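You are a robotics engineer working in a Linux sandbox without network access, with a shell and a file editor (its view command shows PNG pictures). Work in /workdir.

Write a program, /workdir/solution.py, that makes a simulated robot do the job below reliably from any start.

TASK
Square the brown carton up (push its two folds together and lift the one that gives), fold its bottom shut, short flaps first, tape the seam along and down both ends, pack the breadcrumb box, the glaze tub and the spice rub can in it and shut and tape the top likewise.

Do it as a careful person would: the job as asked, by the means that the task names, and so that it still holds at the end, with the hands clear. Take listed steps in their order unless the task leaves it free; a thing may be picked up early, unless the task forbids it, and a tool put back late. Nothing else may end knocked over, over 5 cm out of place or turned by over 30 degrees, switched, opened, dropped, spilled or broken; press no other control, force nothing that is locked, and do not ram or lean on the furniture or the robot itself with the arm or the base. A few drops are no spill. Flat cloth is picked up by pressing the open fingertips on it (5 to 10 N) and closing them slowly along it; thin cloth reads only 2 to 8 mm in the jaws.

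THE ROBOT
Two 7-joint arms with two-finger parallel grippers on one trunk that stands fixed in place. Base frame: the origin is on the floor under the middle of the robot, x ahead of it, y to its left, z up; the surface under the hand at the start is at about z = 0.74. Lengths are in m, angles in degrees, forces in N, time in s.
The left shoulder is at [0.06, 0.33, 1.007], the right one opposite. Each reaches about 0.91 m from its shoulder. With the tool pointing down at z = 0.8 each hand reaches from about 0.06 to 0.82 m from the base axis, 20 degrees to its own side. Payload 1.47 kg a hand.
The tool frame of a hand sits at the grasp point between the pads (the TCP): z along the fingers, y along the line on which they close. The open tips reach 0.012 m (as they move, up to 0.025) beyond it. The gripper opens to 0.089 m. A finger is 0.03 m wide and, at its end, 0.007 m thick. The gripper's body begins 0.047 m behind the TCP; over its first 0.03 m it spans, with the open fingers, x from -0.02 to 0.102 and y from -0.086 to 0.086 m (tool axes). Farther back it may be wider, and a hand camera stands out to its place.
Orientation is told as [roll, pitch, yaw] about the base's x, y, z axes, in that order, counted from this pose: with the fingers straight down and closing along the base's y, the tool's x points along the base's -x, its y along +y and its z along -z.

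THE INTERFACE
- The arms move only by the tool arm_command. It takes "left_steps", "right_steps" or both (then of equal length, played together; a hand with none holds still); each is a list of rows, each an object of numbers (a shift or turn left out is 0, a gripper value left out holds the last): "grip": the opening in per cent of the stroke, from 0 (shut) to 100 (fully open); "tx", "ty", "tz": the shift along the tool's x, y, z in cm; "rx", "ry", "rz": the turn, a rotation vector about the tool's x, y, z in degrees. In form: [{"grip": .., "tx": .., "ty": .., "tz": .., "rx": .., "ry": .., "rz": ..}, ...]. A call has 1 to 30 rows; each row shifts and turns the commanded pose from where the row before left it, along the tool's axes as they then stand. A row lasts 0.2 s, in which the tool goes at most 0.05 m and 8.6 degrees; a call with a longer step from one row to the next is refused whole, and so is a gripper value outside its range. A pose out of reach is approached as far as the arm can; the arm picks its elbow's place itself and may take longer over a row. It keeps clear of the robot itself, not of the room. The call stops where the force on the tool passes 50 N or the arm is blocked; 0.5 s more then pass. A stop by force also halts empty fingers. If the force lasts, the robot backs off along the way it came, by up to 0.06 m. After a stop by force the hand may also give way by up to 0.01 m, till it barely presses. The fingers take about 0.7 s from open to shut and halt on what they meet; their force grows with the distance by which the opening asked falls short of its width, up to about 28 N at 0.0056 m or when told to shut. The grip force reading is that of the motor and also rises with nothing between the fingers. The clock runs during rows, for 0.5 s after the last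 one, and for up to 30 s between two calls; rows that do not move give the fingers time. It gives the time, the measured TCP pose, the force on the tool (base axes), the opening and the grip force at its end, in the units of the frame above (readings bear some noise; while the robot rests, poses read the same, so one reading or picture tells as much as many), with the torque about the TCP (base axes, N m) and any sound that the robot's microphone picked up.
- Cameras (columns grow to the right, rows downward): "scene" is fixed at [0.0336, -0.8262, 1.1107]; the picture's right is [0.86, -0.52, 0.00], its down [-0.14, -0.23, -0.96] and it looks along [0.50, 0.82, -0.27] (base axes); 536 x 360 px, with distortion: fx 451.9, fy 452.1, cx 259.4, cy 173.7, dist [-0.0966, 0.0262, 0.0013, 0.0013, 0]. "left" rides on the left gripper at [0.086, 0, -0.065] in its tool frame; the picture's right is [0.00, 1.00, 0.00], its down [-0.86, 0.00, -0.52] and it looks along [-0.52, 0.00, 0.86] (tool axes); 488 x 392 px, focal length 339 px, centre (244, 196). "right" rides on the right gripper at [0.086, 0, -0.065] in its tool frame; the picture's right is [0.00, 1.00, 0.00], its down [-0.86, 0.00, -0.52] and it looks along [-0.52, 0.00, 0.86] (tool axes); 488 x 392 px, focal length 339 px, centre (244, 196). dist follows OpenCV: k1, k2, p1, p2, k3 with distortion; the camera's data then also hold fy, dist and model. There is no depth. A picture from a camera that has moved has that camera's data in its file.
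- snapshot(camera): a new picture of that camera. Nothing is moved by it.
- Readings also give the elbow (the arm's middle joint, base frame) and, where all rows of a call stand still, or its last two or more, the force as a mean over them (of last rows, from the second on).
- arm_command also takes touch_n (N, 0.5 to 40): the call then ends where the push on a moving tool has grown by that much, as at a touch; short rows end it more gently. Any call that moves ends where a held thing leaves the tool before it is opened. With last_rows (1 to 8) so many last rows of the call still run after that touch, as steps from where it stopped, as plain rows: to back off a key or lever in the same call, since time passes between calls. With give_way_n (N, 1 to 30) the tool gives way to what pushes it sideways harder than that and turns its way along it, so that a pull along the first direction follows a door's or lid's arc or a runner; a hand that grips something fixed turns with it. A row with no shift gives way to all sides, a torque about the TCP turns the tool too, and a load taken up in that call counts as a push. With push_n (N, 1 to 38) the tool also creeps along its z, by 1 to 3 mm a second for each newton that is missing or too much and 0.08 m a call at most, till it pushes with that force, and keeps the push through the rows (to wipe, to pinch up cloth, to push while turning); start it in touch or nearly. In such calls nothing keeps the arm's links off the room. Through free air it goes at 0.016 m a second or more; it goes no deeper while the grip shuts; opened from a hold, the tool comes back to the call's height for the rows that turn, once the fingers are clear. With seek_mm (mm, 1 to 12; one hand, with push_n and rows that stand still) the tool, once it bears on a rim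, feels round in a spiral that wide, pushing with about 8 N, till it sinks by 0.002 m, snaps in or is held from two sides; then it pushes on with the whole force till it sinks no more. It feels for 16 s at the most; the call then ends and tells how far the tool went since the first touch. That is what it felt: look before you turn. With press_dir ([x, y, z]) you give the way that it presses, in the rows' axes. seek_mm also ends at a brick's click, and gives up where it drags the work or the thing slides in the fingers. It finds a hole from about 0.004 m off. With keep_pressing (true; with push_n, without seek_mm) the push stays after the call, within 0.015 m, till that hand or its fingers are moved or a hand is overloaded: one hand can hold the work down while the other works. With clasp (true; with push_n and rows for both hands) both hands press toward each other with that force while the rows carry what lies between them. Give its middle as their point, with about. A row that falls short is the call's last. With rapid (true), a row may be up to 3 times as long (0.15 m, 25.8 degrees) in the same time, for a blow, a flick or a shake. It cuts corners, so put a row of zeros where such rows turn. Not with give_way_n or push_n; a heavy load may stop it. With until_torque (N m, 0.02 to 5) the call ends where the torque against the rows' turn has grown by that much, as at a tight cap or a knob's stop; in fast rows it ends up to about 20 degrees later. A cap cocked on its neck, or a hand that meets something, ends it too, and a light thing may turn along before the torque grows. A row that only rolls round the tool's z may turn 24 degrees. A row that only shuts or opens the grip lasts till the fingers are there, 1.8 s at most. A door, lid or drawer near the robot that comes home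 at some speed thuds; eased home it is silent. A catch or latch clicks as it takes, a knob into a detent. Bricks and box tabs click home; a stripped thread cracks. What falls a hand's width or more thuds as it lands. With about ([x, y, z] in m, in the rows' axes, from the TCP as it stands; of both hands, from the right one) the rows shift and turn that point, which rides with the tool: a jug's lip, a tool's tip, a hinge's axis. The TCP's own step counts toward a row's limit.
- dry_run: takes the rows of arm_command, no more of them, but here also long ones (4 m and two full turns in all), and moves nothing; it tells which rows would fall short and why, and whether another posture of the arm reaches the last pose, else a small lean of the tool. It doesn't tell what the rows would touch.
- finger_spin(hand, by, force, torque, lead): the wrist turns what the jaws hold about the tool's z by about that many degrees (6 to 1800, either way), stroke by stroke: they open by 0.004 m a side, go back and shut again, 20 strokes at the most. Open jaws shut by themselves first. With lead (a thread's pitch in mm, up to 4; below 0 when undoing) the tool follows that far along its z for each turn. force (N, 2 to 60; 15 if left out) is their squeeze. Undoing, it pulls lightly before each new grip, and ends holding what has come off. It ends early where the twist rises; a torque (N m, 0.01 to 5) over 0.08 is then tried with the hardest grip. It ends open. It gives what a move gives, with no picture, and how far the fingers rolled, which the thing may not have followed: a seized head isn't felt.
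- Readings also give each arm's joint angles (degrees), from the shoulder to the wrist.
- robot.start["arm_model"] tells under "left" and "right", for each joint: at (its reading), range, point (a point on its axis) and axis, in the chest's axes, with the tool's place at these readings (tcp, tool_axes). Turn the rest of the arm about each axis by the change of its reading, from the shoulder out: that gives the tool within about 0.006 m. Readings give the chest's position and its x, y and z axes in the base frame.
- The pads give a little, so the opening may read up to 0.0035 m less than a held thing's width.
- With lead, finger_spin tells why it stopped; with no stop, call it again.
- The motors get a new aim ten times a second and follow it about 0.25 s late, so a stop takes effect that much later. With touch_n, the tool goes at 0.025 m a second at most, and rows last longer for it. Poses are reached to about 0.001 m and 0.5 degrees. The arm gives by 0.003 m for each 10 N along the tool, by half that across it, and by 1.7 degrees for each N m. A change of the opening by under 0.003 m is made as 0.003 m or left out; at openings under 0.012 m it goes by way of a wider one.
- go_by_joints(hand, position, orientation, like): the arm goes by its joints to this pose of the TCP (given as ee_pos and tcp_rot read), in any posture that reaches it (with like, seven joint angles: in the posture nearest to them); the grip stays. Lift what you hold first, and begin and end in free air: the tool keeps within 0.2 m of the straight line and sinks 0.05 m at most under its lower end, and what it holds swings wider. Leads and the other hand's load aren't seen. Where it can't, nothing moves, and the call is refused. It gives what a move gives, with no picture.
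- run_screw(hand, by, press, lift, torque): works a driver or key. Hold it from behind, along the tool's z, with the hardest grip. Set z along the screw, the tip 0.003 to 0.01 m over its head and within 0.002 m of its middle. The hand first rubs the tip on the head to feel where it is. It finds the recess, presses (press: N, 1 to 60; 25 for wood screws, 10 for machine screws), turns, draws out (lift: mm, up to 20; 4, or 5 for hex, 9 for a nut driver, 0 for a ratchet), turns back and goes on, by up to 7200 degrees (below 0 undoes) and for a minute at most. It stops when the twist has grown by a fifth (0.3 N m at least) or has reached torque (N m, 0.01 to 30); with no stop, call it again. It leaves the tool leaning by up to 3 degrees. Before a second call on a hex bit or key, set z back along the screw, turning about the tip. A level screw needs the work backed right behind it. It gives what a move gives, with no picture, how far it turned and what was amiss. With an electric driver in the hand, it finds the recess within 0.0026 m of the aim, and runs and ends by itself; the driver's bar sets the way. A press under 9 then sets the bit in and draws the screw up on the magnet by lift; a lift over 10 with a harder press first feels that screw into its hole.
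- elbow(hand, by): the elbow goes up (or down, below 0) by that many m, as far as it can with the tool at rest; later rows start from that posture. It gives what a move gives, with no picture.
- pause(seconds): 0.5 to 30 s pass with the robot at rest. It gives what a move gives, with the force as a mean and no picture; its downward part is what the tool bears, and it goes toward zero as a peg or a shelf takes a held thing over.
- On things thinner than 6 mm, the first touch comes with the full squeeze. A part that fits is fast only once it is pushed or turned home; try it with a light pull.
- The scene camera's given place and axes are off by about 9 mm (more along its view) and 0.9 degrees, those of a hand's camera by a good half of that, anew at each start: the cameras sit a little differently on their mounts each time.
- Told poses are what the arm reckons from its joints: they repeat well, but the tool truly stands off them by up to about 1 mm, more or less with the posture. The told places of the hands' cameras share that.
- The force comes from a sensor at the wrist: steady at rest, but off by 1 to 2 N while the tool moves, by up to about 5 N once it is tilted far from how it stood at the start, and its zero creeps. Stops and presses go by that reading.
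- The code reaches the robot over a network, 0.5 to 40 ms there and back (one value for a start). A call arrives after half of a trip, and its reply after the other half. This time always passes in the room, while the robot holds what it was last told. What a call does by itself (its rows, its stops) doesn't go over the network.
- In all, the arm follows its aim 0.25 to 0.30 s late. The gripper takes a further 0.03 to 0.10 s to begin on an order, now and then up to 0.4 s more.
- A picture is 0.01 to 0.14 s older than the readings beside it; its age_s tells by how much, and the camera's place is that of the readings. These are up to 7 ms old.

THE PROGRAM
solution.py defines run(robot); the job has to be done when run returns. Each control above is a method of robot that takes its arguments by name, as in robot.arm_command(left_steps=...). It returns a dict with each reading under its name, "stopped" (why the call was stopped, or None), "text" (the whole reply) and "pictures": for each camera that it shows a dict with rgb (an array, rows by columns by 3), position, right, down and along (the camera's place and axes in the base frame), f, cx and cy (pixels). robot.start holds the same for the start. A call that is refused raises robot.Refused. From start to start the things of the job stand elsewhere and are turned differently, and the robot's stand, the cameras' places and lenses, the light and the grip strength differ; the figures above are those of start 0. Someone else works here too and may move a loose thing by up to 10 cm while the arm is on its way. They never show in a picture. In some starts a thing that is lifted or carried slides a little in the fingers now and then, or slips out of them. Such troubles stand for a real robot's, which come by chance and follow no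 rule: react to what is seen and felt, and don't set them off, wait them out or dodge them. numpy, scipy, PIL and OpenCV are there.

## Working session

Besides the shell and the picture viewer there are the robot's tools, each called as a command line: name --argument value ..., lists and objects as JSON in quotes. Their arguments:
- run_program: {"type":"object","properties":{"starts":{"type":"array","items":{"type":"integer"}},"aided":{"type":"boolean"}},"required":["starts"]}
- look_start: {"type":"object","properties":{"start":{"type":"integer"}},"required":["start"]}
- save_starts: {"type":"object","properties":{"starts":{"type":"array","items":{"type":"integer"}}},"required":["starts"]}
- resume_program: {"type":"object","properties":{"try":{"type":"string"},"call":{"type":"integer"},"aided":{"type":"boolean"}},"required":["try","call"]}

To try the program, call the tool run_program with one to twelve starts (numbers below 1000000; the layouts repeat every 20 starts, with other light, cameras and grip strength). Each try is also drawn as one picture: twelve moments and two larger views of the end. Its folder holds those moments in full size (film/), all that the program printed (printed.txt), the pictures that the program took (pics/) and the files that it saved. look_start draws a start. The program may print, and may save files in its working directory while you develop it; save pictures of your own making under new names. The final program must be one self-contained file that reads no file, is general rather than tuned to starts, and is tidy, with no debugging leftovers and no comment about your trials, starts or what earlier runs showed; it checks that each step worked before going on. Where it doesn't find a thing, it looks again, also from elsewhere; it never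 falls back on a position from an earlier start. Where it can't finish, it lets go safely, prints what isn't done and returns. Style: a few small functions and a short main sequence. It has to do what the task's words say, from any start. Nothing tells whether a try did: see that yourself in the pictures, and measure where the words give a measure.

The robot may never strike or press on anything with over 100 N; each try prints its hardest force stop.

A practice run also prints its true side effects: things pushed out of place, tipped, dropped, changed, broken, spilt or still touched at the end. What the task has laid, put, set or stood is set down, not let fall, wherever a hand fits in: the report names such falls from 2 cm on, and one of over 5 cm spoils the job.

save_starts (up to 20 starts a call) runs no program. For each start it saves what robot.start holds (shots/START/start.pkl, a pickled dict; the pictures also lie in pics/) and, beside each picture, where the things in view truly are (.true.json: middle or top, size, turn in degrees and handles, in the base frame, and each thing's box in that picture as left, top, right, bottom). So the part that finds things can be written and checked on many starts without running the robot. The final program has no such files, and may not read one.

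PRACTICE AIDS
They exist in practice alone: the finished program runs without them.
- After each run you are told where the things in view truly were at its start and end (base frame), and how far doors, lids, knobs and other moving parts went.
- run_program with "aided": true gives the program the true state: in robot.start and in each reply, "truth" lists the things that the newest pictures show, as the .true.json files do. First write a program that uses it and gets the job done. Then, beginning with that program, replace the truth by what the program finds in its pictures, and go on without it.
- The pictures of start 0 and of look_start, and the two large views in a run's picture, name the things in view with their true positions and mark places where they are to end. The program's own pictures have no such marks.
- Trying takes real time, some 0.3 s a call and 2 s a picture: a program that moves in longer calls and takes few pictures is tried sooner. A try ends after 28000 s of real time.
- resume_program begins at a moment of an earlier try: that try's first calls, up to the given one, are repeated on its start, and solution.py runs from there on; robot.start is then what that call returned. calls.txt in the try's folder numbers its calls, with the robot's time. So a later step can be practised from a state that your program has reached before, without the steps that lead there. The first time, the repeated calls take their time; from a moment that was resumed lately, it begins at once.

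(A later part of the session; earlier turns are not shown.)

run_program --starts '[35,37,38,39,20,21,22,23,24,25,31,33]' --aided true

```text
start 35: the program ran to its end; ended at 116 s after 75 calls; force stops 0; side effects: kit carton back is still touched; kit carton left is still touched; pressed on wallx+ with the arm or base; picture: runs/062_start35/film.png
truly, at the start (base frame, m): brown carton middle [0.536, -0.008, 0.742], turned -89.0 degrees; breadcrumb box middle [0.343, 0.095, 0.76], turned 179.0 degrees; brown carton inside top [0.491, -0.008, 0.818], turned -89.0 degrees; glaze tub middle [0.385, 0.2, 0.761], turned 85.0 degrees; spice rub can middle [0.562, 0.229, 0.758], turned 91.0 degrees; brown carton back bottom flap middle [0.448, -0.158, 0.751], turned to 0.0 degrees (shut 90.0, open 0.0); brown carton back wall middle [0.537, -0.157, 0.751], turned to 178.0 degrees (shut 90.0, open 0.0); brown carton front bottom flap middle [0.447, -0.008, 0.742], turned to 0.0 degrees (shut 90.0, open 0.0); brown carton left bottom flap middle [0.451, 0.022, 0.748], turned to 0.0 degrees (shut 90.0, open 0.0); brown carton back top flap middle [0.626, -0.157, 0.751], turned to 0.0 degrees (shut 90.0, open 0.0); red tape gun middle [0.449, -0.361, 0.769], turned 8.0 degrees; brown carton left wall middle [0.535, 0.023, 0.748], turned to 2.0 degrees (shut 90.0, open 0.0); brown carton front top flap middle [0.625, -0.007, 0.742], turned to 0.0 degrees (shut 90.0, open 0.0); brown carton left top flap middle [0.62, 0.023, 0.748], turned to 0.0 degrees (shut 90.0, open 0.0)
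truly, at the end (base frame, m): brown carton middle [0.479, -0.19, 0.764], turned -88.0 degrees; breadcrumb box middle [0.342, 0.095, 0.76], turned 178.0 degrees; glaze tub middle [0.385, 0.2, 0.761], turned 85.0 degrees; brown carton left wall middle [0.473, -0.056, 0.857], turned to 126.0 degrees (shut 90.0, open 0.0); brown carton back wall middle [0.476, -0.131, 0.905], turned to 54.0 degrees (shut 90.0, open 0.0); brown carton left top flap middle [0.558, -0.053, 0.857], turned to 0.0 degrees (shut 90.0, open 0.0); brown carton left bottom flap middle [0.388, -0.06, 0.857], turned to 0.0 degrees (shut 90.0, open 0.0); brown carton right wall middle [0.482, -0.264, 0.813], turned to 126.0 degrees (shut 90.0, open 0.0); brown carton back top flap middle [0.565, -0.127, 0.905], turned to 0.0 degrees (shut 90.0, open 0.0); brown carton back bottom flap middle [0.387, -0.135, 0.905], turned to 0.0 degrees (shut 90.0, open 0.0); brown carton right top flap middle [0.567, -0.261, 0.813], turned to -0.0 degrees (shut 90.0, open 0.0); brown carton right bottom flap middle [0.397, -0.268, 0.813], turned to -0.0 degrees (shut 90.0, open 0.0); brown carton front top flap middle [0.567, -0.186, 0.764], turned to 0.0 degrees (shut 90.0, open 0.0); brown carton front bottom flap middle [0.39, -0.194, 0.765], turned to 0.5 degrees (shut 90.0, open 0.0); red tape gun middle [0.449, -0.363, 0.769], turned 7.0 degrees; carton leaflet middle [0.824, -0.035, 0.873], turned -106.0 degrees
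truly, parts that move: brown carton back bottom flap turns from 90 (shut) to 0 (open) degrees: 0 at the start, 0 to 0 on the way, 0 at the end; brown carton back wall turns from 90 (shut) to 0 (open) degrees: 178 at the start, 45 to 178 on the way, 54 at the end; brown carton front bottom flap turns from 90 (shut) to 0 (open) degrees: 0 at the start, 0 to 0.5 on the way, 0.5 at the end; brown carton left bottom flap turns from 90 (shut) to 0 (open) degrees: 0 at the start, 0 to 0 on the way, 0 at the end; brown carton back top flap turns from 90 (shut) to 0 (open) degrees: 0 at the start, 0 to 0 on the way, 0 at the end; brown carton left wall turns from 90 (shut) to 0 (open) degrees: 2 at the start, 2 to 135 on the way, 126 at the end; brown carton front top flap turns from 90 (shut) to 0 (open) degrees: 0 at the start, 0 to 0.1 on the way, 0 at the end; brown carton left top flap turns from 90 (shut) to 0 (open) degrees: 0 at the start, 0 to 0 on the way, 0 at the end
Broke off: the arm was stopped: stopped in row 9 (left hand): the arm was blocked (hand on something outside); the commanded pose is now the measured one.
Trying to square the carton: the arm was stopped: stopped in row 2 (left hand): the arm was blocked (forearm on something outside); the commanded pose is now the measured one.
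Trying to square the carton: the arm was stopped: stopped in row 2 (left hand): the arm was blocked (forearm on something outside); the commanded pose is now the measured one.
Trying to square the carton: the arm was stopped: stopped in row 2 (left hand): the arm was blocked (forearm on something outside); the commanded pose is now the measured one.
Trying to square the carton: the arm was stopped: stopped in row 2 (left hand): the arm was blocked (forearm on something outside); the commanded pose is now the measured one.
Trying to square the carton: the arm was stopped: stopped in row 2 (left hand): the arm was blocked (forearm on something outside); the commanded pose is now the measured one.
Not done: square the carton; stand it bottom up; fold the bottom's short flaps; turn the bottom's seam to the tape gun; fold the bottom's long flaps; tape the bottom; put the tape gun back; lay the carton over; stand it top up; spread the top's long flaps; pack the breadcrumb box; pack the glaze tub; pack the spice rub can; raise the top's long flaps; fold the top's short flaps; turn the top's seam to the tape gun; fold the top's long flaps; tape the top; put the tape gun back
Trying to take the hands away: the arm was stopped: stopped in row 2 (left hand): the arm was blocked (forearm on something outside); the commanded pose is now the measured one.
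Trying to take the hands away: the arm was stopped: stopped in row 2 (left hand): the arm was blocked (forearm on something outside); the commanded pose is now the measured one.
Trying to take the hands away: the arm was stopped: stopped in row 2 (left hand): the arm was blocked (forearm on something outside); the commanded pose is now the measured one.
Trying to take the hands away: the arm was stopped: stopped in row 2 (left hand): the arm was blocked (forearm on something outside); the commanded pose is now the measured one.
Trying to take the hands away: the arm was stopped: stopped in row 2 (left hand): the arm was blocked (forearm on something outside); the commanded pose is now the measured one.

start 37: the program ran to its end; ended at 526 s after 325 calls; force stops 0; side effects: none; picture: runs/062_start37/film.png
truly, at the start (base frame, m): brown carton middle [0.472, -0.002, 0.742], turned -80.0 degrees; breadcrumb box middle [0.511, 0.353, 0.76], turned 175.0 degrees; brown carton inside top [0.428, -0.01, 0.818], turned -80.0 degrees; glaze tub middle [0.699, 0.237, 0.761], turned 1.0 degrees; spice rub can middle [0.577, 0.175, 0.758], turned 57.0 degrees; brown carton back wall middle [0.499, -0.15, 0.751], turned to 178.0 degrees (shut 90.0, open 0.0); brown carton back top flap middle [0.586, -0.134, 0.751], turned to 0.0 degrees (shut 90.0, open 0.0); brown carton right wall middle [0.504, -0.18, 0.744], turned to 2.0 degrees (shut 90.0, open 0.0); brown carton back bottom flap middle [0.411, -0.166, 0.751], turned to 0.0 degrees (shut 90.0, open 0.0); brown carton right top flap middle [0.587, -0.164, 0.744], turned to -0.0 degrees (shut 90.0, open 0.0); brown carton left wall middle [0.466, 0.027, 0.748], turned to 2.0 degrees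 (shut 90.0, open 0.0); brown carton right bottom flap middle [0.42, -0.195, 0.744], turned to -0.0 degrees (shut 90.0, open 0.0); brown carton front top flap middle [0.559, 0.013, 0.742], turned to 0.0 degrees (shut 90.0, open 0.0); brown carton left top flap middle [0.55, 0.042, 0.748], turned to 0.0 degrees (shut 90.0, open 0.0); brown carton front bottom flap middle [0.384, -0.018, 0.742], turned to 0.0 degrees (shut 90.0, open 0.0); brown carton left bottom flap middle [0.383, 0.012, 0.748], turned to 0.0 degrees (shut 90.0, open 0.0)
truly, at the end (base frame, m): brown carton middle [0.349, -0.085, 0.866], turned -163.0 degrees; breadcrumb box middle [0.511, 0.353, 0.76], turned 175.0 degrees; brown carton inside top [0.371, -0.159, 0.911], turned -163.0 degrees; glaze tub middle [0.699, 0.237, 0.761], turned 1.0 degrees; spice rub can middle [0.577, 0.175, 0.758], turned 57.0 degrees; brown carton back bottom flap middle [0.376, -0.198, 0.917], turned to 90.1 degrees (shut 90.0, open 0.0); brown carton back wall middle [0.387, -0.234, 0.866], turned to 92.4 degrees (shut 90.0, open 0.0); brown carton left bottom flap middle [0.433, -0.139, 0.913], turned to 90.0 degrees (shut 90.0, open 0.0); brown carton right bottom flap middle [0.303, -0.181, 0.913], turned to 90.0 degrees (shut 90.0, open 0.0); brown carton front bottom flap middle [0.36, -0.122, 0.917], turned to 90.3 degrees (shut 90.0, open 0.0); brown carton left wall middle [0.471, -0.129, 0.866], turned to 87.6 degrees (shut 90.0, open 0.0); brown carton right wall middle [0.266, -0.19, 0.866], turned to 87.6 degrees (shut 90.0, open 0.0); red tape gun middle [0.572, -0.384, 0.789], turned 108.0 degrees; brown carton back top flap middle [0.387, -0.233, 0.778], turned to 1.3 degrees (shut 90.0, open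 0.0); brown carton left top flap middle [0.47, -0.13, 0.782], turned to 1.5 degrees (shut 90.0, open 0.0); brown carton right top flap middle [0.266, -0.19, 0.782], turned to -0.0 degrees (shut 90.0, open 0.0)
truly, parts that move: brown carton back wall turns from 90 (shut) to 0 (open) degrees: 178 at the start, 45 to 178 on the way, 92.4 at the end; brown carton back top flap turns from 90 (shut) to 0 (open) degrees: 0 at the start, -0.1 to 3.5 on the way, 1.3 at the end; brown carton right wall turns from 90 (shut) to 0 (open) degrees: 2 at the start, 2 to 135 on the way, 87.6 at the end; brown carton back bottom flap turns from 90 (shut) to 0 (open) degrees: 0 at the start, -2.1 to 90.3 on the way, 90.1 at the end; brown carton right top flap turns from 90 (shut) to 0 (open) degrees: -0 at the start, -0 to -0 on the way, -0 at the end; brown carton left wall turns from 90 (shut) to 0 (open) degrees: 2 at the start, 2 to 135 on the way, 87.6 at the end; brown carton right bottom flap turns from 90 (shut) to 0 (open) degrees: -0 at the start, -0 to 140.4 on the way, 90 at the end; brown carton front top flap turns from 90 (shut) to 0 (open) degrees: 0 at the start, -2.3 to 1 on the way, -1.1 at the end
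Trying to tape the bottom: the right hand felt nothing to press on.
Trying to tape the bottom: the right hand fell short of its aim.
Trying to tape the bottom: the tape gun was not found.
Trying to tape the bottom: the tape gun was not found.
Trying to tape the bottom: the tape gun was not found.
Not done: tape the bottom; put the tape gun back; lay the carton over; stand it top up; spread the top's long flaps; pack the breadcrumb box; pack the glaze tub; pack the spice rub can; raise the top's long flaps; fold the top's short flaps; turn the top's seam to the tape gun; fold the top's long flaps; tape the top; put the tape gun back

start 38: the program ran to its end; ended at 883 s after 493 calls; force stops 0; side effects: none; picture: runs/062_start38/film.png
truly, at the start (base frame, m): brown carton middle [0.447, -0.071, 0.742], turned -105.0 degrees; breadcrumb box middle [0.314, 0.137, 0.76], turned -82.0 degrees; brown carton inside top [0.404, -0.059, 0.818], turned -105.0 degrees; glaze tub middle [0.437, 0.143, 0.761], turned -179.0 degrees; spice rub can middle [0.356, 0.241, 0.758], turned -142.0 degrees; brown carton back wall middle [0.408, -0.216, 0.751], turned to 178.0 degrees (shut 90.0, open 0.0); brown carton left bottom flap middle [0.372, -0.02, 0.748], turned to 0.0 degrees (shut 90.0, open 0.0); brown carton back top flap middle [0.494, -0.238, 0.751], turned to 0.0 degrees (shut 90.0, open 0.0); brown carton back bottom flap middle [0.323, -0.193, 0.751], turned to 0.0 degrees (shut 90.0, open 0.0); brown carton left wall middle [0.454, -0.042, 0.748], turned to 2.0 degrees (shut 90.0, open 0.0); brown carton front top flap middle [0.533, -0.093, 0.742], turned to 0.0 degrees (shut 90.0, open 0.0); brown carton front bottom flap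 middle [0.361, -0.048, 0.742], turned to 0.0 degrees (shut 90.0, open 0.0); brown carton left top flap middle [0.537, -0.063, 0.748], turned to 0.0 degrees (shut 90.0, open 0.0); carton leaflet middle [0.734, -0.148, 0.873], turned -90.0 degrees; red tape gun middle [0.459, -0.484, 0.769], turned 10.0 degrees
truly, at the end (base frame, m): brown carton middle [0.454, -0.152, 0.792], turned -163.0 degrees; brown carton back top flap middle [0.414, -0.044, 0.843], turned to 90.2 degrees (shut 90.0, open 0.0); brown carton left top flap middle [0.495, -0.061, 0.839], turned to 89.9 degrees (shut 90.0, open 0.0); brown carton right top flap middle [0.362, -0.099, 0.839], turned to 89.9 degrees (shut 90.0, open 0.0); brown carton front top flap middle [0.443, -0.116, 0.843], turned to 90.2 degrees (shut 90.0, open 0.0); brown carton back wall middle [0.403, -0.007, 0.792], turned to 92.5 degrees (shut 90.0, open 0.0); brown carton left wall middle [0.531, -0.048, 0.792], turned to 87.5 degrees (shut 90.0, open 0.0); brown carton right wall middle [0.326, -0.111, 0.792], turned to 87.5 degrees (shut 90.0, open 0.0); red tape gun middle [0.467, -0.483, 0.769], turned 11.0 degrees
truly, parts that move: brown carton back wall turns from 90 (shut) to 0 (open) degrees: 178 at the start, 45 to 178 on the way, 92.5 at the end; brown carton left bottom flap turns from 90 (shut) to 0 (open) degrees: 0 at the start, 0 to 132 on the way, 89.7 at the end; brown carton back top flap turns from 90 (shut) to 0 (open) degrees: 0 at the start, -44.8 to 90.3 on the way, 90.2 at the end; brown carton back bottom flap turns from 90 (shut) to 0 (open) degrees: 0 at the start, -2.1 to 90.3 on the way, 90 at the end; brown carton left wall turns from 90 (shut) to 0 (open) degrees: 2 at the start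, 2 to 135.1 on the way, 87.5 at the end; brown carton front top flap turns from 90 (shut) to 0 (open) degrees: 0 at the start, -42.9 to 90.3 on the way, 90.2 at the end; brown carton front bottom flap turns from 90 (shut) to 0 (open) degrees: 0 at the start, 0 to 90.3 on the way, 90 at the end; brown carton left top flap turns from 90 (shut) to 0 (open) degrees: 0 at the start, 0 to 121.7 on the way, 89.9 at the end

start 39: the program ran to its end; ended at 918 s after 542 calls; force stops 0; side effects: none; picture: runs/062_start39/film.png
truly, at the start (base frame, m): brown carton middle [0.536, 0.066, 0.742], turned -82.0 degrees; breadcrumb box middle [0.544, 0.357, 0.76], turned -170.0 degrees; brown carton inside top [0.491, 0.06, 0.818], turned -82.0 degrees; glaze tub middle [0.369, 0.251, 0.761], turned -141.0 degrees; spice rub can middle [0.487, 0.272, 0.758], turned 171.0 degrees; brown carton back wall middle [0.556, -0.082, 0.751], turned to 178.0 degrees (shut 90.0, open 0.0); brown carton back bottom flap middle [0.468, -0.094, 0.751], turned to 0.0 degrees (shut 90.0, open 0.0); brown carton back top flap middle [0.644, -0.07, 0.751], turned to 0.0 degrees (shut 90.0, open 0.0); brown carton left wall middle [0.531, 0.096, 0.748], turned to 2.0 degrees (shut 90.0, open 0.0); brown carton right bottom flap middle [0.477, -0.124, 0.744], turned to -0.0 degrees (shut 90.0, open 0.0); brown carton front bottom flap middle [0.448, 0.054, 0.742], turned to 0.0 degrees (shut 90.0, open 0.0); brown carton right top flap middle [0.645, -0.1, 0.744], turned to -0.0 degrees (shut 90.0, open 0.0); brown carton left bottom flap middle [0.447, 0.084, 0.748], turned to 0.0 degrees (shut 90.0, open 0.0); brown carton front top flap middle [0.623, 0.079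, 0.742], turned to 0.0 degrees (shut 90.0, open 0.0); carton leaflet middle [0.781, 0.045, 0.873], turned -84.0 degrees; brown carton left top flap middle [0.615, 0.108, 0.748], turned to 0.0 degrees (shut 90.0, open 0.0)
truly, at the end (base frame, m): brown carton middle [0.501, -0.137, 0.792], turned -167.0 degrees; brown carton back top flap middle [0.468, -0.026, 0.843], turned to 90.2 degrees (shut 90.0, open 0.0); brown carton right top flap middle [0.413, -0.077, 0.839], turned to 89.9 degrees (shut 90.0, open 0.0); brown carton left top flap middle [0.547, -0.048, 0.839], turned to 89.9 degrees (shut 90.0, open 0.0); brown carton front top flap middle [0.492, -0.1, 0.843], turned to 90.2 degrees (shut 90.0, open 0.0); brown carton back wall middle [0.459, 0.011, 0.792], turned to 92.5 degrees (shut 90.0, open 0.0); brown carton right wall middle [0.376, -0.088, 0.792], turned to 87.5 degrees (shut 90.0, open 0.0); red tape gun middle [0.491, -0.297, 0.769], turned 15.0 degrees; brown carton left wall middle [0.584, -0.038, 0.792], turned to 87.5 degrees (shut 90.0, open 0.0)
truly, parts that move: brown carton back wall turns from 90 (shut) to 0 (open) degrees: 178 at the start, 45 to 178 on the way, 92.5 at the end; brown carton back bottom flap turns from 90 (shut) to 0 (open) degrees: 0 at the start, -2.1 to 90.3 on the way, 90 at the end; brown carton back top flap turns from 90 (shut) to 0 (open) degrees: 0 at the start, -46 to 90.3 on the way, 90.2 at the end; brown carton left wall turns from 90 (shut) to 0 (open) degrees: 2 at the start, 2 to 135.1 on the way, 87.5 at the end; brown carton right bottom flap turns from 90 (shut) to 0 (open) degrees: -0 at the start, -0 to 134.8 on the way, 89.7 at the end; brown carton front bottom flap turns from 90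 (shut) to 0 (open) degrees: 0 at the start, 0 to 90.3 on the way, 90 at the end; brown carton right top flap turns from 90 (shut) to 0 (open) degrees: -0 at the start, -0 to 122.9 on the way, 89.9 at the end; brown carton left bottom flap turns from 90 (shut) to 0 (open) degrees: 0 at the start, 0 to 132.3 on the way, 89.7 at the end

start 20: the program ran to its end; ended at 917 s after 509 calls; force stops 0; side effects: none; picture: runs/062_start20/film.png
truly, at the start (base frame, m): brown carton middle [0.364, -0.026, 0.742], turned -80.0 degrees; breadcrumb box middle [0.248, 0.148, 0.76], turned 167.0 degrees; brown carton inside top [0.32, -0.034, 0.818], turned -80.0 degrees; glaze tub middle [0.482, 0.167, 0.761], turned 135.0 degrees; spice rub can middle [0.387, 0.211, 0.758], turned 71.0 degrees; brown carton back top flap middle [0.477, -0.159, 0.751], turned to 0.0 degrees (shut 90.0, open 0.0); brown carton back wall middle [0.389, -0.174, 0.751], turned to 178.0 degrees (shut 90.0, open 0.0); brown carton right top flap middle [0.478, -0.189, 0.744], turned to -0.0 degrees (shut 90.0, open 0.0); brown carton front top flap middle [0.452, -0.011, 0.742], turned to 0.0 degrees (shut 90.0, open 0.0); brown carton left top flap middle [0.443, 0.018, 0.748], turned to 0.0 degrees (shut 90.0, open 0.0); brown carton right wall middle [0.395, -0.204, 0.744], turned to 2.0 degrees (shut 90.0, open 0.0); brown carton left wall middle [0.359, 0.004, 0.748], turned to 2.0 degrees (shut 90.0, open 0.0); brown carton back bottom flap middle [0.302, -0.189, 0.751], turned to 0.0 degrees (shut 90.0, open 0.0); carton leaflet middle [0.703, -0.194, 0.873], turned -90.0 degrees; brown carton right bottom flap middle [0.311, -0.218, 0.744], turned to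 -0.0 degrees (shut 90.0, open 0.0); brown carton front bottom flap middle [0.277, -0.041, 0.742], turned to 0.0 degrees (shut 90.0, open 0.0)
truly, at the end (base frame, m): brown carton middle [0.429, -0.115, 0.792], turned -157.0 degrees; brown carton back top flap middle [0.378, -0.011, 0.843], turned to 90.2 degrees (shut 90.0, open 0.0); brown carton left top flap middle [0.459, -0.02, 0.839], turned to 89.9 degrees (shut 90.0, open 0.0); brown carton front top flap middle [0.414, -0.08, 0.843], turned to 90.2 degrees (shut 90.0, open 0.0); brown carton right top flap middle [0.332, -0.071, 0.839], turned to 89.9 degrees (shut 90.0, open 0.0); brown carton back wall middle [0.362, 0.024, 0.792], turned to 92.4 degrees (shut 90.0, open 0.0); brown carton left wall middle [0.494, -0.003, 0.792], turned to 87.6 degrees (shut 90.0, open 0.0); red tape gun middle [0.41, -0.456, 0.769], turned 37.0 degrees; brown carton right wall middle [0.298, -0.088, 0.792], turned to 87.6 degrees (shut 90.0, open 0.0)
truly, parts that move: brown carton back top flap turns from 90 (shut) to 0 (open) degrees: 0 at the start, -43.9 to 90.3 on the way, 90.2 at the end; brown carton back wall turns from 90 (shut) to 0 (open) degrees: 178 at the start, 45 to 178 on the way, 92.4 at the end; brown carton right top flap turns from 90 (shut) to 0 (open) degrees: -0 at the start, -0 to 123.7 on the way, 89.9 at the end; brown carton front top flap turns from 90 (shut) to 0 (open) degrees: 0 at the start, -41.6 to 90.3 on the way, 90.2 at the end; brown carton left top flap turns from 90 (shut) to 0 (open) degrees: 0 at the start, 0 to 122.2 on the way, 89.9 at the end; brown carton right wall turns from 90 (shut) to 0 (open) degrees: 2 at the start, 2 to 135 on the way, 87.6 at the end; brown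 carton left wall turns from 90 (shut) to 0 (open) degrees: 2 at the start, 2 to 135.1 on the way, 87.6 at the end; brown carton back bottom flap turns from 90 (shut) to 0 (open) degrees: 0 at the start, -2.1 to 90.3 on the way, 90 at the end

start 21: the program ran to its end; ended at 1024 s after 592 calls; force stops 0; side effects: none; picture: runs/062_start21/film.png
truly, at the start (base frame, m): brown carton middle [0.456, -0.073, 0.742], turned -72.0 degrees; breadcrumb box middle [0.473, 0.094, 0.76], turned 10.0 degrees; brown carton inside top [0.413, -0.087, 0.818], turned -72.0 degrees; glaze tub middle [0.627, 0.359, 0.761], turned 16.0 degrees; spice rub can middle [0.363, 0.246, 0.758], turned 9.0 degrees; brown carton left bottom flap middle [0.366, -0.071, 0.748], turned to 0.0 degrees (shut 90.0, open 0.0); brown carton front bottom flap middle [0.371, -0.101, 0.742], turned to 0.0 degrees (shut 90.0, open 0.0); brown carton left wall middle [0.446, -0.045, 0.748], turned to 2.0 degrees (shut 90.0, open 0.0); brown carton back bottom flap middle [0.418, -0.244, 0.751], turned to 0.0 degrees (shut 90.0, open 0.0); brown carton left top flap middle [0.527, -0.018, 0.748], turned to 0.0 degrees (shut 90.0, open 0.0); brown carton back wall middle [0.502, -0.216, 0.751], turned to 178.0 degrees (shut 90.0, open 0.0); brown carton right bottom flap middle [0.431, -0.271, 0.744], turned to -0.0 degrees (shut 90.0, open 0.0); brown carton front top flap middle [0.54, -0.046, 0.742], turned to 0.0 degrees (shut 90.0, open 0.0); carton leaflet middle [0.724, -0.025, 0.873], turned -75.0 degrees; brown carton back top flap middle [0.587, -0.188, 0.751], turned to 0.0 degrees (shut 90.0, open 0.0); red tape gun middle [0.506, -0.402, 0.769], turned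 22.0 degrees
truly, at the end (base frame, m): brown carton middle [0.458, -0.157, 0.792], turned -164.0 degrees; brown carton back top flap middle [0.42, -0.048, 0.843], turned to 90.2 degrees (shut 90.0, open 0.0); brown carton left top flap middle [0.5, -0.067, 0.839], turned to 89.9 degrees (shut 90.0, open 0.0); brown carton right top flap middle [0.367, -0.102, 0.839], turned to 89.9 degrees (shut 90.0, open 0.0); brown carton front top flap middle [0.447, -0.121, 0.843], turned to 90.2 degrees (shut 90.0, open 0.0); brown carton back wall middle [0.41, -0.011, 0.792], turned to 92.4 degrees (shut 90.0, open 0.0); brown carton left wall middle [0.536, -0.055, 0.792], turned to 87.6 degrees (shut 90.0, open 0.0); brown carton right wall middle [0.331, -0.114, 0.792], turned to 87.6 degrees (shut 90.0, open 0.0); red tape gun middle [0.513, -0.394, 0.769], turned 25.0 degrees
truly, parts that move: brown carton left bottom flap turns from 90 (shut) to 0 (open) degrees: 0 at the start, 0 to 134.2 on the way, 89.7 at the end; brown carton front bottom flap turns from 90 (shut) to 0 (open) degrees: 0 at the start, 0 to 90.3 on the way, 90 at the end; brown carton left wall turns from 90 (shut) to 0 (open) degrees: 2 at the start, 2 to 135 on the way, 87.6 at the end; brown carton back bottom flap turns from 90 (shut) to 0 (open) degrees: 0 at the start, -2.1 to 90.3 on the way, 90 at the end; brown carton left top flap turns from 90 (shut) to 0 (open) degrees: 0 at the start, 0 to 123.1 on the way, 89.9 at the end; brown carton back wall turns from 90 (shut) to 0 (open) degrees: 178 at the start, 45 to 178 on the way, 92.4 at the end; brown carton right bottom flap turns from 90 (shut) to 0 (open) degrees: -0 at the start, -0 to 132.1 on the way, 89.7 at the end; brown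 carton front top flap turns from 90 (shut) to 0 (open) degrees: 0 at the start, -43.6 to 90.3 on the way, 90.2 at the end
Broke off: a thing slipped out of the left hand.
Trying to pack the glaze tub: the glaze tub is not in the carton.
Broke off: a thing slipped out of the left hand.
Trying to pack the glaze tub: the glaze tub is not in the carton.

start 22: the program ran to its end; ended at 891 s after 488 calls; force stops 0; side effects: none; picture: runs/062_start22/film.png
truly, at the start (base frame, m): breadcrumb box middle [0.269, 0.131, 0.76], turned -114.0 degrees; brown carton inside top [0.274, -0.096, 0.818], turned -79.0 degrees; glaze tub middle [0.442, 0.134, 0.761], turned 12.0 degrees; spice rub can middle [0.429, 0.243, 0.758], turned -160.0 degrees; brown carton back top flap middle [0.433, -0.218, 0.751], turned to 0.0 degrees (shut 90.0, open 0.0); brown carton right top flap middle [0.435, -0.249, 0.744], turned to -0.0 degrees (shut 90.0, open 0.0); brown carton back wall middle [0.346, -0.235, 0.751], turned to 178.0 degrees (shut 90.0, open 0.0); brown carton front top flap middle [0.405, -0.071, 0.742], turned to 0.0 degrees (shut 90.0, open 0.0); brown carton left top flap middle [0.395, -0.042, 0.748], turned to 0.0 degrees (shut 90.0, open 0.0); brown carton right wall middle [0.352, -0.265, 0.744], turned to 2.0 degrees (shut 90.0, open 0.0); brown carton left wall middle [0.312, -0.058, 0.748], turned to 2.0 degrees (shut 90.0, open 0.0); brown carton back bottom flap middle [0.259, -0.252, 0.751], turned to 0.0 degrees (shut 90.0, open 0.0); carton leaflet middle [0.693, -0.057, 0.873], turned -84.0 degrees; brown carton right bottom flap middle [0.268, -0.281, 0.744], turned to -0.0 degrees (shut 90.0, open 0.0); brown carton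 front bottom flap middle [0.23, -0.105, 0.742], turned to 0.0 degrees (shut 90.0, open 0.0); brown carton left bottom flap middle [0.228, -0.075, 0.748], turned to 0.0 degrees (shut 90.0, open 0.0)
truly, at the end (base frame, m): brown carton middle [0.422, -0.105, 0.792], turned -154.0 degrees; brown carton back top flap middle [0.367, -0.003, 0.843], turned to 90.2 degrees (shut 90.0, open 0.0); brown carton left top flap middle [0.449, -0.008, 0.839], turned to 89.9 degrees (shut 90.0, open 0.0); brown carton front top flap middle [0.406, -0.07, 0.843], turned to 90.2 degrees (shut 90.0, open 0.0); brown carton right top flap middle [0.324, -0.065, 0.839], turned to 89.9 degrees (shut 90.0, open 0.0); brown carton back wall middle [0.35, 0.031, 0.792], turned to 92.3 degrees (shut 90.0, open 0.0); brown carton left wall middle [0.482, 0.01, 0.792], turned to 87.7 degrees (shut 90.0, open 0.0); brown carton right wall middle [0.29, -0.083, 0.792], turned to 87.7 degrees (shut 90.0, open 0.0)
truly, parts that move: brown carton back top flap turns from 90 (shut) to 0 (open) degrees: 0 at the start, -44.1 to 90.3 on the way, 90.2 at the end; brown carton right top flap turns from 90 (shut) to 0 (open) degrees: -0 at the start, -0 to 123.9 on the way, 89.9 at the end; brown carton back wall turns from 90 (shut) to 0 (open) degrees: 178 at the start, 45 to 178 on the way, 92.3 at the end; brown carton front top flap turns from 90 (shut) to 0 (open) degrees: 0 at the start, -42.8 to 90.3 on the way, 90.2 at the end; brown carton left top flap turns from 90 (shut) to 0 (open) degrees: 0 at the start, 0 to 121.9 on the way, 89.9 at the end; brown carton right wall turns from 90 (shut) to 0 (open) degrees: 2 at the start, 2 to 135 on the way, 87.7 at the end; brown carton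 left wall turns from 90 (shut) to 0 (open) degrees: 2 at the start, 2 to 135.1 on the way, 87.7 at the end; brown carton back bottom flap turns from 90 (shut) to 0 (open) degrees: 0 at the start, -2 to 90.3 on the way, 90 at the end

start 23: the program ran to its end; ended at 858 s after 489 calls; force stops 0; side effects: none; picture: runs/062_start23/film.png
truly, at the start (base frame, m): breadcrumb box middle [0.414, 0.238, 0.76], turned -94.0 degrees; brown carton inside top [0.377, -0.088, 0.818], turned -77.0 degrees; glaze tub middle [0.397, 0.092, 0.761], turned -76.0 degrees; spice rub can middle [0.599, 0.102, 0.758], turned -159.0 degrees; brown carton back wall middle [0.455, -0.224, 0.751], turned to 178.0 degrees (shut 90.0, open 0.0); brown carton back bottom flap middle [0.368, -0.244, 0.751], turned to 0.0 degrees (shut 90.0, open 0.0); brown carton right wall middle [0.462, -0.253, 0.744], turned to 2.0 degrees (shut 90.0, open 0.0); brown carton right bottom flap middle [0.379, -0.272, 0.744], turned to -0.0 degrees (shut 90.0, open 0.0); brown carton back top flap middle [0.541, -0.203, 0.751], turned to 0.0 degrees (shut 90.0, open 0.0); brown carton right top flap middle [0.544, -0.234, 0.744], turned to -0.0 degrees (shut 90.0, open 0.0); brown carton front bottom flap middle [0.334, -0.098, 0.742], turned to 0.0 degrees (shut 90.0, open 0.0); brown carton left wall middle [0.414, -0.048, 0.748], turned to 2.0 degrees (shut 90.0, open 0.0); brown carton left bottom flap middle [0.331, -0.068, 0.748], turned to 0.0 degrees (shut 90.0, open 0.0); brown carton front top flap middle [0.507, -0.057, 0.742], turned to 0.0 degrees (shut 90.0, open 0.0); brown carton left top flap middle [0.496, -0.029, 0.748], turned to 0.0 degrees (shut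 90.0, open 0.0); red tape gun middle [0.51, -0.461, 0.769], turned -8.0 degrees
truly, at the end (base frame, m): brown carton middle [0.506, -0.186, 0.792], turned -172.0 degrees; brown carton back top flap middle [0.483, -0.073, 0.843], turned to 90.3 degrees (shut 90.0, open 0.0); brown carton right top flap middle [0.424, -0.119, 0.839], turned to 89.9 degrees (shut 90.0, open 0.0); brown carton left top flap middle [0.56, -0.102, 0.839], turned to 89.9 degrees (shut 90.0, open 0.0); brown carton front top flap middle [0.5, -0.148, 0.843], turned to 90.2 degrees (shut 90.0, open 0.0); brown carton back wall middle [0.478, -0.035, 0.792], turned to 92.5 degrees (shut 90.0, open 0.0); brown carton right wall middle [0.386, -0.126, 0.792], turned to 87.5 degrees (shut 90.0, open 0.0); brown carton left wall middle [0.597, -0.095, 0.792], turned to 87.5 degrees (shut 90.0, open 0.0); red tape gun middle [0.513, -0.459, 0.769], turned -7.0 degrees
truly, parts that move: brown carton back wall turns from 90 (shut) to 0 (open) degrees: 178 at the start, 45 to 178 on the way, 92.5 at the end; brown carton back bottom flap turns from 90 (shut) to 0 (open) degrees: 0 at the start, -2.1 to 90.3 on the way, 90 at the end; brown carton right wall turns from 90 (shut) to 0 (open) degrees: 2 at the start, 2 to 135 on the way, 87.5 at the end; brown carton right bottom flap turns from 90 (shut) to 0 (open) degrees: -0 at the start, -0 to 135.1 on the way, 89.7 at the end; brown carton back top flap turns from 90 (shut) to 0 (open) degrees: 0 at the start, -44.3 to 90.3 on the way, 90.3 at the end; brown carton right top flap turns from 90 (shut) to 0 (open) degrees: -0 at the start, -0 to 125.4 on the way, 89.9 at the end; brown carton front bottom flap turns from 90 (shut) to 0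 (open) degrees: 0 at the start, 0 to 90.3 on the way, 90 at the end; brown carton left wall turns from 90 (shut) to 0 (open) degrees: 2 at the start, 2 to 135.1 on the way, 87.5 at the end

start 24: the program ran to its end; ended at 884 s after 496 calls; force stops 0; side effects: none; picture: runs/062_start24/film.png
truly, at the start (base frame, m): breadcrumb box middle [0.519, 0.403, 0.76], turned 174.0 degrees; brown carton inside top [0.377, 0.047, 0.818], turned -96.0 degrees; glaze tub middle [0.533, 0.195, 0.761], turned 77.0 degrees; spice rub can middle [0.376, 0.39, 0.758], turned 138.0 degrees; brown carton left top flap middle [0.509, 0.064, 0.748], turned to 0.0 degrees (shut 90.0, open 0.0); brown carton front top flap middle [0.509, 0.033, 0.742], turned to 0.0 degrees (shut 90.0, open 0.0); brown carton left wall middle [0.424, 0.072, 0.748], turned to 2.0 degrees (shut 90.0, open 0.0); brown carton back top flap middle [0.495, -0.116, 0.751], turned to 0.0 degrees (shut 90.0, open 0.0); brown carton back wall middle [0.406, -0.107, 0.751], turned to 178.0 degrees (shut 90.0, open 0.0); brown carton left bottom flap middle [0.34, 0.081, 0.748], turned to 0.0 degrees (shut 90.0, open 0.0); brown carton front bottom flap middle [0.333, 0.051, 0.742], turned to 0.0 degrees (shut 90.0, open 0.0); brown carton back bottom flap middle [0.318, -0.098, 0.751], turned to 0.0 degrees (shut 90.0, open 0.0); carton leaflet middle [0.795, -0.094, 0.873], turned -91.0 degrees
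truly, at the end (base frame, m): brown carton middle [0.501, -0.186, 0.792], turned -171.0 degrees; brown carton back top flap middle [0.477, -0.073, 0.843], turned to 90.3 degrees (shut 90.0, open 0.0); brown carton right top flap middle [0.418, -0.12, 0.839], turned to 90.0 degrees (shut 90.0, open 0.0); brown carton left top flap middle [0.554, -0.102, 0.839], turned to 90.0 degrees (shut 90.0, open 0.0); brown carton front top flap middle [0.495, -0.149, 0.843], turned to 90.2 degrees (shut 90.0, open 0.0); brown carton back wall middle [0.472, -0.035, 0.792], turned to 92.4 degrees (shut 90.0, open 0.0); brown carton right wall middle [0.381, -0.127, 0.792], turned to 87.6 degrees (shut 90.0, open 0.0); red tape gun middle [0.524, -0.398, 0.769], turned 0.0 degrees; brown carton left wall middle [0.592, -0.095, 0.792], turned to 87.6 degrees (shut 90.0, open 0.0)
truly, parts that move: brown carton left top flap turns from 90 (shut) to 0 (open) degrees: 0 at the start, 0 to 123.4 on the way, 90 at the end; brown carton front top flap turns from 90 (shut) to 0 (open) degrees: 0 at the start, -41.9 to 90.3 on the way, 90.2 at the end; brown carton left wall turns from 90 (shut) to 0 (open) degrees: 2 at the start, 2 to 135.1 on the way, 87.6 at the end; brown carton back top flap turns from 90 (shut) to 0 (open) degrees: 0 at the start, -44.1 to 90.3 on the way, 90.3 at the end; brown carton back wall turns from 90 (shut) to 0 (open) degrees: 178 at the start, 45 to 178 on the way, 92.4 at the end; brown carton left bottom flap turns from 90 (shut) to 0 (open) degrees: 0 at the start, 0 to 140.9 on the way, 89.7 at the end; brown carton front bottom flap turns from 90 (shut) to 0 (open) degrees: 0 at the start, 0 to 90.3 on the way, 90 at the end; brown carton back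 bottom flap turns from 90 (shut) to 0 (open) degrees: 0 at the start, -2.1 to 90.3 on the way, 90 at the end

start 25: the program ran to its end; ended at 864 s after 494 calls; force stops 0; side effects: none; picture: runs/062_start25/film.png
truly, at the start (base frame, m): brown carton middle [0.43, -0.073, 0.742], turned -90.0 degrees; breadcrumb box middle [0.388, 0.125, 0.76], turned -124.0 degrees; brown carton inside top [0.385, -0.073, 0.818], turned -90.0 degrees; glaze tub middle [0.491, 0.086, 0.761], turned 125.0 degrees; spice rub can middle [0.599, 0.223, 0.758], turned -80.0 degrees; brown carton back wall middle [0.43, -0.223, 0.751], turned to 178.0 degrees (shut 90.0, open 0.0); brown carton left wall middle [0.43, -0.043, 0.748], turned to 2.0 degrees (shut 90.0, open 0.0); brown carton back bottom flap middle [0.341, -0.223, 0.751], turned to 0.0 degrees (shut 90.0, open 0.0); brown carton right wall middle [0.43, -0.253, 0.744], turned to 2.0 degrees (shut 90.0, open 0.0); brown carton left top flap middle [0.515, -0.043, 0.748], turned to 0.0 degrees (shut 90.0, open 0.0); brown carton left bottom flap middle [0.345, -0.043, 0.748], turned to 0.0 degrees (shut 90.0, open 0.0); brown carton right bottom flap middle [0.345, -0.253, 0.744], turned to -0.0 degrees (shut 90.0, open 0.0); brown carton back top flap middle [0.519, -0.223, 0.751], turned to 0.0 degrees (shut 90.0, open 0.0); brown carton right top flap middle [0.515, -0.253, 0.744], turned to -0.0 degrees (shut 90.0, open 0.0); brown carton front top flap middle [0.519, -0.073, 0.742], turned to 0.0 degrees (shut 90.0, open 0.0); brown carton front bottom flap middle [0.341, -0.073, 0.742], turned to 0.0 degrees (shut 90.0, open 0.0)
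truly, at the end (base frame, m): brown carton middle [0.444, -0.153, 0.792], turned -162.0 degrees; brown carton back top flap middle [0.404, -0.045, 0.843], turned to 90.2 degrees (shut 90.0, open 0.0); brown carton left top flap middle [0.484, -0.061, 0.839], turned to 89.9 degrees (shut 90.0, open 0.0); brown carton front top flap middle [0.433, -0.117, 0.843], turned to 90.2 degrees (shut 90.0, open 0.0); brown carton right top flap middle [0.352, -0.1, 0.839], turned to 89.9 degrees (shut 90.0, open 0.0); brown carton back wall middle [0.392, -0.008, 0.792], turned to 92.3 degrees (shut 90.0, open 0.0); brown carton left wall middle [0.52, -0.048, 0.792], turned to 87.7 degrees (shut 90.0, open 0.0); brown carton right wall middle [0.316, -0.113, 0.792], turned to 87.7 degrees (shut 90.0, open 0.0); red tape gun middle [0.464, -0.478, 0.769], turned 11.0 degrees
truly, parts that move: brown carton back wall turns from 90 (shut) to 0 (open) degrees: 178 at the start, 45 to 178 on the way, 92.3 at the end; brown carton left wall turns from 90 (shut) to 0 (open) degrees: 2 at the start, 2 to 135.1 on the way, 87.7 at the end; brown carton back bottom flap turns from 90 (shut) to 0 (open) degrees: 0 at the start, -2.1 to 90.3 on the way, 90 at the end; brown carton right wall turns from 90 (shut) to 0 (open) degrees: 2 at the start, 2 to 135 on the way, 87.7 at the end; brown carton left top flap turns from 90 (shut) to 0 (open) degrees: 0 at the start, 0 to 122 on the way, 89.9 at the end; brown carton left bottom flap turns from 90 (shut) to 0 (open) degrees: 0 at the start, 0 to 124.6 on the way, 89.7 at the end; brown carton right bottom flap turns from 90 (shut) to 0 (open) degrees: -0 at the start, -0 to 148.2 on the way, 89.7 at the end; brown carton back top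 flap turns from 90 (shut) to 0 (open) degrees: 0 at the start, -43 to 90.3 on the way, 90.2 at the end

start 31: the program ran to its end; ended at 1008 s after 561 calls; force stops 0; side effects: none; picture: runs/062_start31/film.png
truly, at the start (base frame, m): brown carton middle [0.467, -0.042, 0.742], turned -124.0 degrees; breadcrumb box middle [0.315, 0.184, 0.76], turned 2.0 degrees; brown carton inside top [0.43, -0.017, 0.818], turned -124.0 degrees; glaze tub middle [0.529, 0.207, 0.761], turned 138.0 degrees; spice rub can middle [0.636, 0.268, 0.758], turned 76.0 degrees; brown carton back wall middle [0.383, -0.166, 0.751], turned to 178.0 degrees (shut 90.0, open 0.0); brown carton back top flap middle [0.456, -0.216, 0.751], turned to 0.0 degrees (shut 90.0, open 0.0); brown carton back bottom flap middle [0.309, -0.116, 0.751], turned to 0.0 degrees (shut 90.0, open 0.0); brown carton front top flap middle [0.541, -0.092, 0.742], turned to 0.0 degrees (shut 90.0, open 0.0); brown carton left wall middle [0.484, -0.017, 0.748], turned to 2.0 degrees (shut 90.0, open 0.0); brown carton left top flap middle [0.554, -0.065, 0.748], turned to 0.0 degrees (shut 90.0, open 0.0); brown carton front bottom flap middle [0.394, 0.008, 0.742], turned to 0.0 degrees (shut 90.0, open 0.0); brown carton left bottom flap middle [0.414, 0.031, 0.748], turned to 0.0 degrees (shut 90.0, open 0.0); red tape gun middle [0.518, -0.391, 0.769], turned 7.0 degrees; carton leaflet middle [0.738, -0.011, 0.873], turned -86.0 degrees
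truly, at the end (base frame, m): brown carton middle [0.461, -0.161, 0.792], turned -164.0 degrees; brown carton back top flap middle [0.423, -0.052, 0.843], turned to 90.3 degrees (shut 90.0, open 0.0); brown carton left top flap middle [0.503, -0.071, 0.839], turned to 90.0 degrees (shut 90.0, open 0.0); brown carton right top flap middle [0.37, -0.106, 0.839], turned to 90.0 degrees (shut 90.0, open 0.0); brown carton front top flap middle [0.45, -0.124, 0.843], turned to 90.2 degrees (shut 90.0, open 0.0); brown carton back wall middle [0.412, -0.015, 0.792], turned to 92.5 degrees (shut 90.0, open 0.0); brown carton left wall middle [0.539, -0.058, 0.792], turned to 87.5 degrees (shut 90.0, open 0.0); brown carton right wall middle [0.334, -0.118, 0.792], turned to 87.5 degrees (shut 90.0, open 0.0); red tape gun middle [0.525, -0.388, 0.769], turned 8.0 degrees
truly, parts that move: brown carton back wall turns from 90 (shut) to 0 (open) degrees: 178 at the start, 45 to 178 on the way, 92.5 at the end; brown carton back top flap turns from 90 (shut) to 0 (open) degrees: 0 at the start, -44.5 to 90.3 on the way, 90.3 at the end; brown carton back bottom flap turns from 90 (shut) to 0 (open) degrees: 0 at the start, -2.1 to 90.3 on the way, 90 at the end; brown carton front top flap turns from 90 (shut) to 0 (open) degrees: 0 at the start, -43.4 to 90.3 on the way, 90.2 at the end; brown carton left wall turns from 90 (shut) to 0 (open) degrees: 2 at the start, 2 to 135.1 on the way, 87.5 at the end; brown carton left top flap turns from 90 (shut) to 0 (open) degrees: 0 at the start, 0 to 124.1 on the way, 90 at the end; brown carton front bottom flap turns from 90 (shut) to 0 (open) degrees: 0 at the start, 0 to 90.3 on the way, 90 at the end; brown carton left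 bottom flap turns from 90 (shut) to 0 (open) degrees: 0 at the start, 0 to 136.4 on the way, 89.7 at the end
Broke off: the hands did not get to the spice rub can.
Trying to pack the spice rub can: the spice rub can is not in the carton.

start 33: the program ran to its end; ended at 966 s after 537 calls; force stops 0; side effects: none; picture: runs/062_start33/film.png
truly, at the start (base frame, m): brown carton middle [0.485, -0.113, 0.742], turned -83.0 degrees; breadcrumb box middle [0.422, 0.082, 0.76], turned 53.0 degrees; brown carton inside top [0.441, -0.118, 0.818], turned -83.0 degrees; glaze tub middle [0.575, 0.11, 0.761], turned 133.0 degrees; spice rub can middle [0.486, 0.219, 0.758], turned 28.0 degrees; brown carton back wall middle [0.502, -0.262, 0.751], turned to 178.0 degrees (shut 90.0, open 0.0); brown carton right wall middle [0.506, -0.292, 0.744], turned to 2.0 degrees (shut 90.0, open 0.0); brown carton back bottom flap middle [0.414, -0.272, 0.751], turned to 0.0 degrees (shut 90.0, open 0.0); brown carton right bottom flap middle [0.421, -0.302, 0.744], turned to -0.0 degrees (shut 90.0, open 0.0); brown carton back top flap middle [0.591, -0.252, 0.751], turned to 0.0 degrees (shut 90.0, open 0.0); brown carton right top flap middle [0.59, -0.283, 0.744], turned to -0.0 degrees (shut 90.0, open 0.0); red tape gun middle [0.579, -0.453, 0.769], turned -1.0 degrees; brown carton front bottom flap middle [0.397, -0.123, 0.742], turned to 0.0 degrees (shut 90.0, open 0.0); brown carton left wall middle [0.482, -0.083, 0.748], turned to 2.0 degrees (shut 90.0, open 0.0); brown carton left bottom flap middle [0.398, -0.093, 0.748], turned to 0.0 degrees (shut 90.0, open 0.0); brown carton front top flap middle [0.574, -0.103, 0.742],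 turned to 0.0 degrees (shut 90.0, open 0.0)
truly, at the end (base frame, m): brown carton middle [0.509, -0.188, 0.792], turned -172.0 degrees; brown carton back top flap middle [0.486, -0.075, 0.843], turned to 90.2 degrees (shut 90.0, open 0.0); brown carton right top flap middle [0.427, -0.121, 0.839], turned to 89.9 degrees (shut 90.0, open 0.0); brown carton front top flap middle [0.503, -0.151, 0.843], turned to 90.0 degrees (shut 90.0, open 0.0); brown carton left top flap middle [0.563, -0.104, 0.839], turned to 89.9 degrees (shut 90.0, open 0.0); brown carton back wall middle [0.481, -0.037, 0.792], turned to 92.2 degrees (shut 90.0, open 0.0); brown carton right wall middle [0.389, -0.128, 0.792], turned to 87.8 degrees (shut 90.0, open 0.0); brown carton left wall middle [0.601, -0.097, 0.792], turned to 87.8 degrees (shut 90.0, open 0.0)
truly, parts that move: brown carton back wall turns from 90 (shut) to 0 (open) degrees: 178 at the start, 45 to 178 on the way, 92.2 at the end; brown carton right wall turns from 90 (shut) to 0 (open) degrees: 2 at the start, 2 to 135 on the way, 87.8 at the end; brown carton back bottom flap turns from 90 (shut) to 0 (open) degrees: 0 at the start, -2.2 to 90.3 on the way, 90 at the end; brown carton right bottom flap turns from 90 (shut) to 0 (open) degrees: -0 at the start, -0 to 141.9 on the way, 89.7 at the end; brown carton back top flap turns from 90 (shut) to 0 (open) degrees: 0 at the start, -44.1 to 90.3 on the way, 90.2 at the end; brown carton right top flap turns from 90 (shut) to 0 (open) degrees: -0 at the start, -0 to 121.8 on the way, 89.9 at the end; brown carton front bottom flap turns from 90 (shut) to 0 (open) degrees: 0 at the start, 0 to 90.3 on the way, 90 at the end; brown carton left wall turns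 from 90 (shut) to 0 (open) degrees: 2 at the start, 2 to 135 on the way, 87.8 at the end
```

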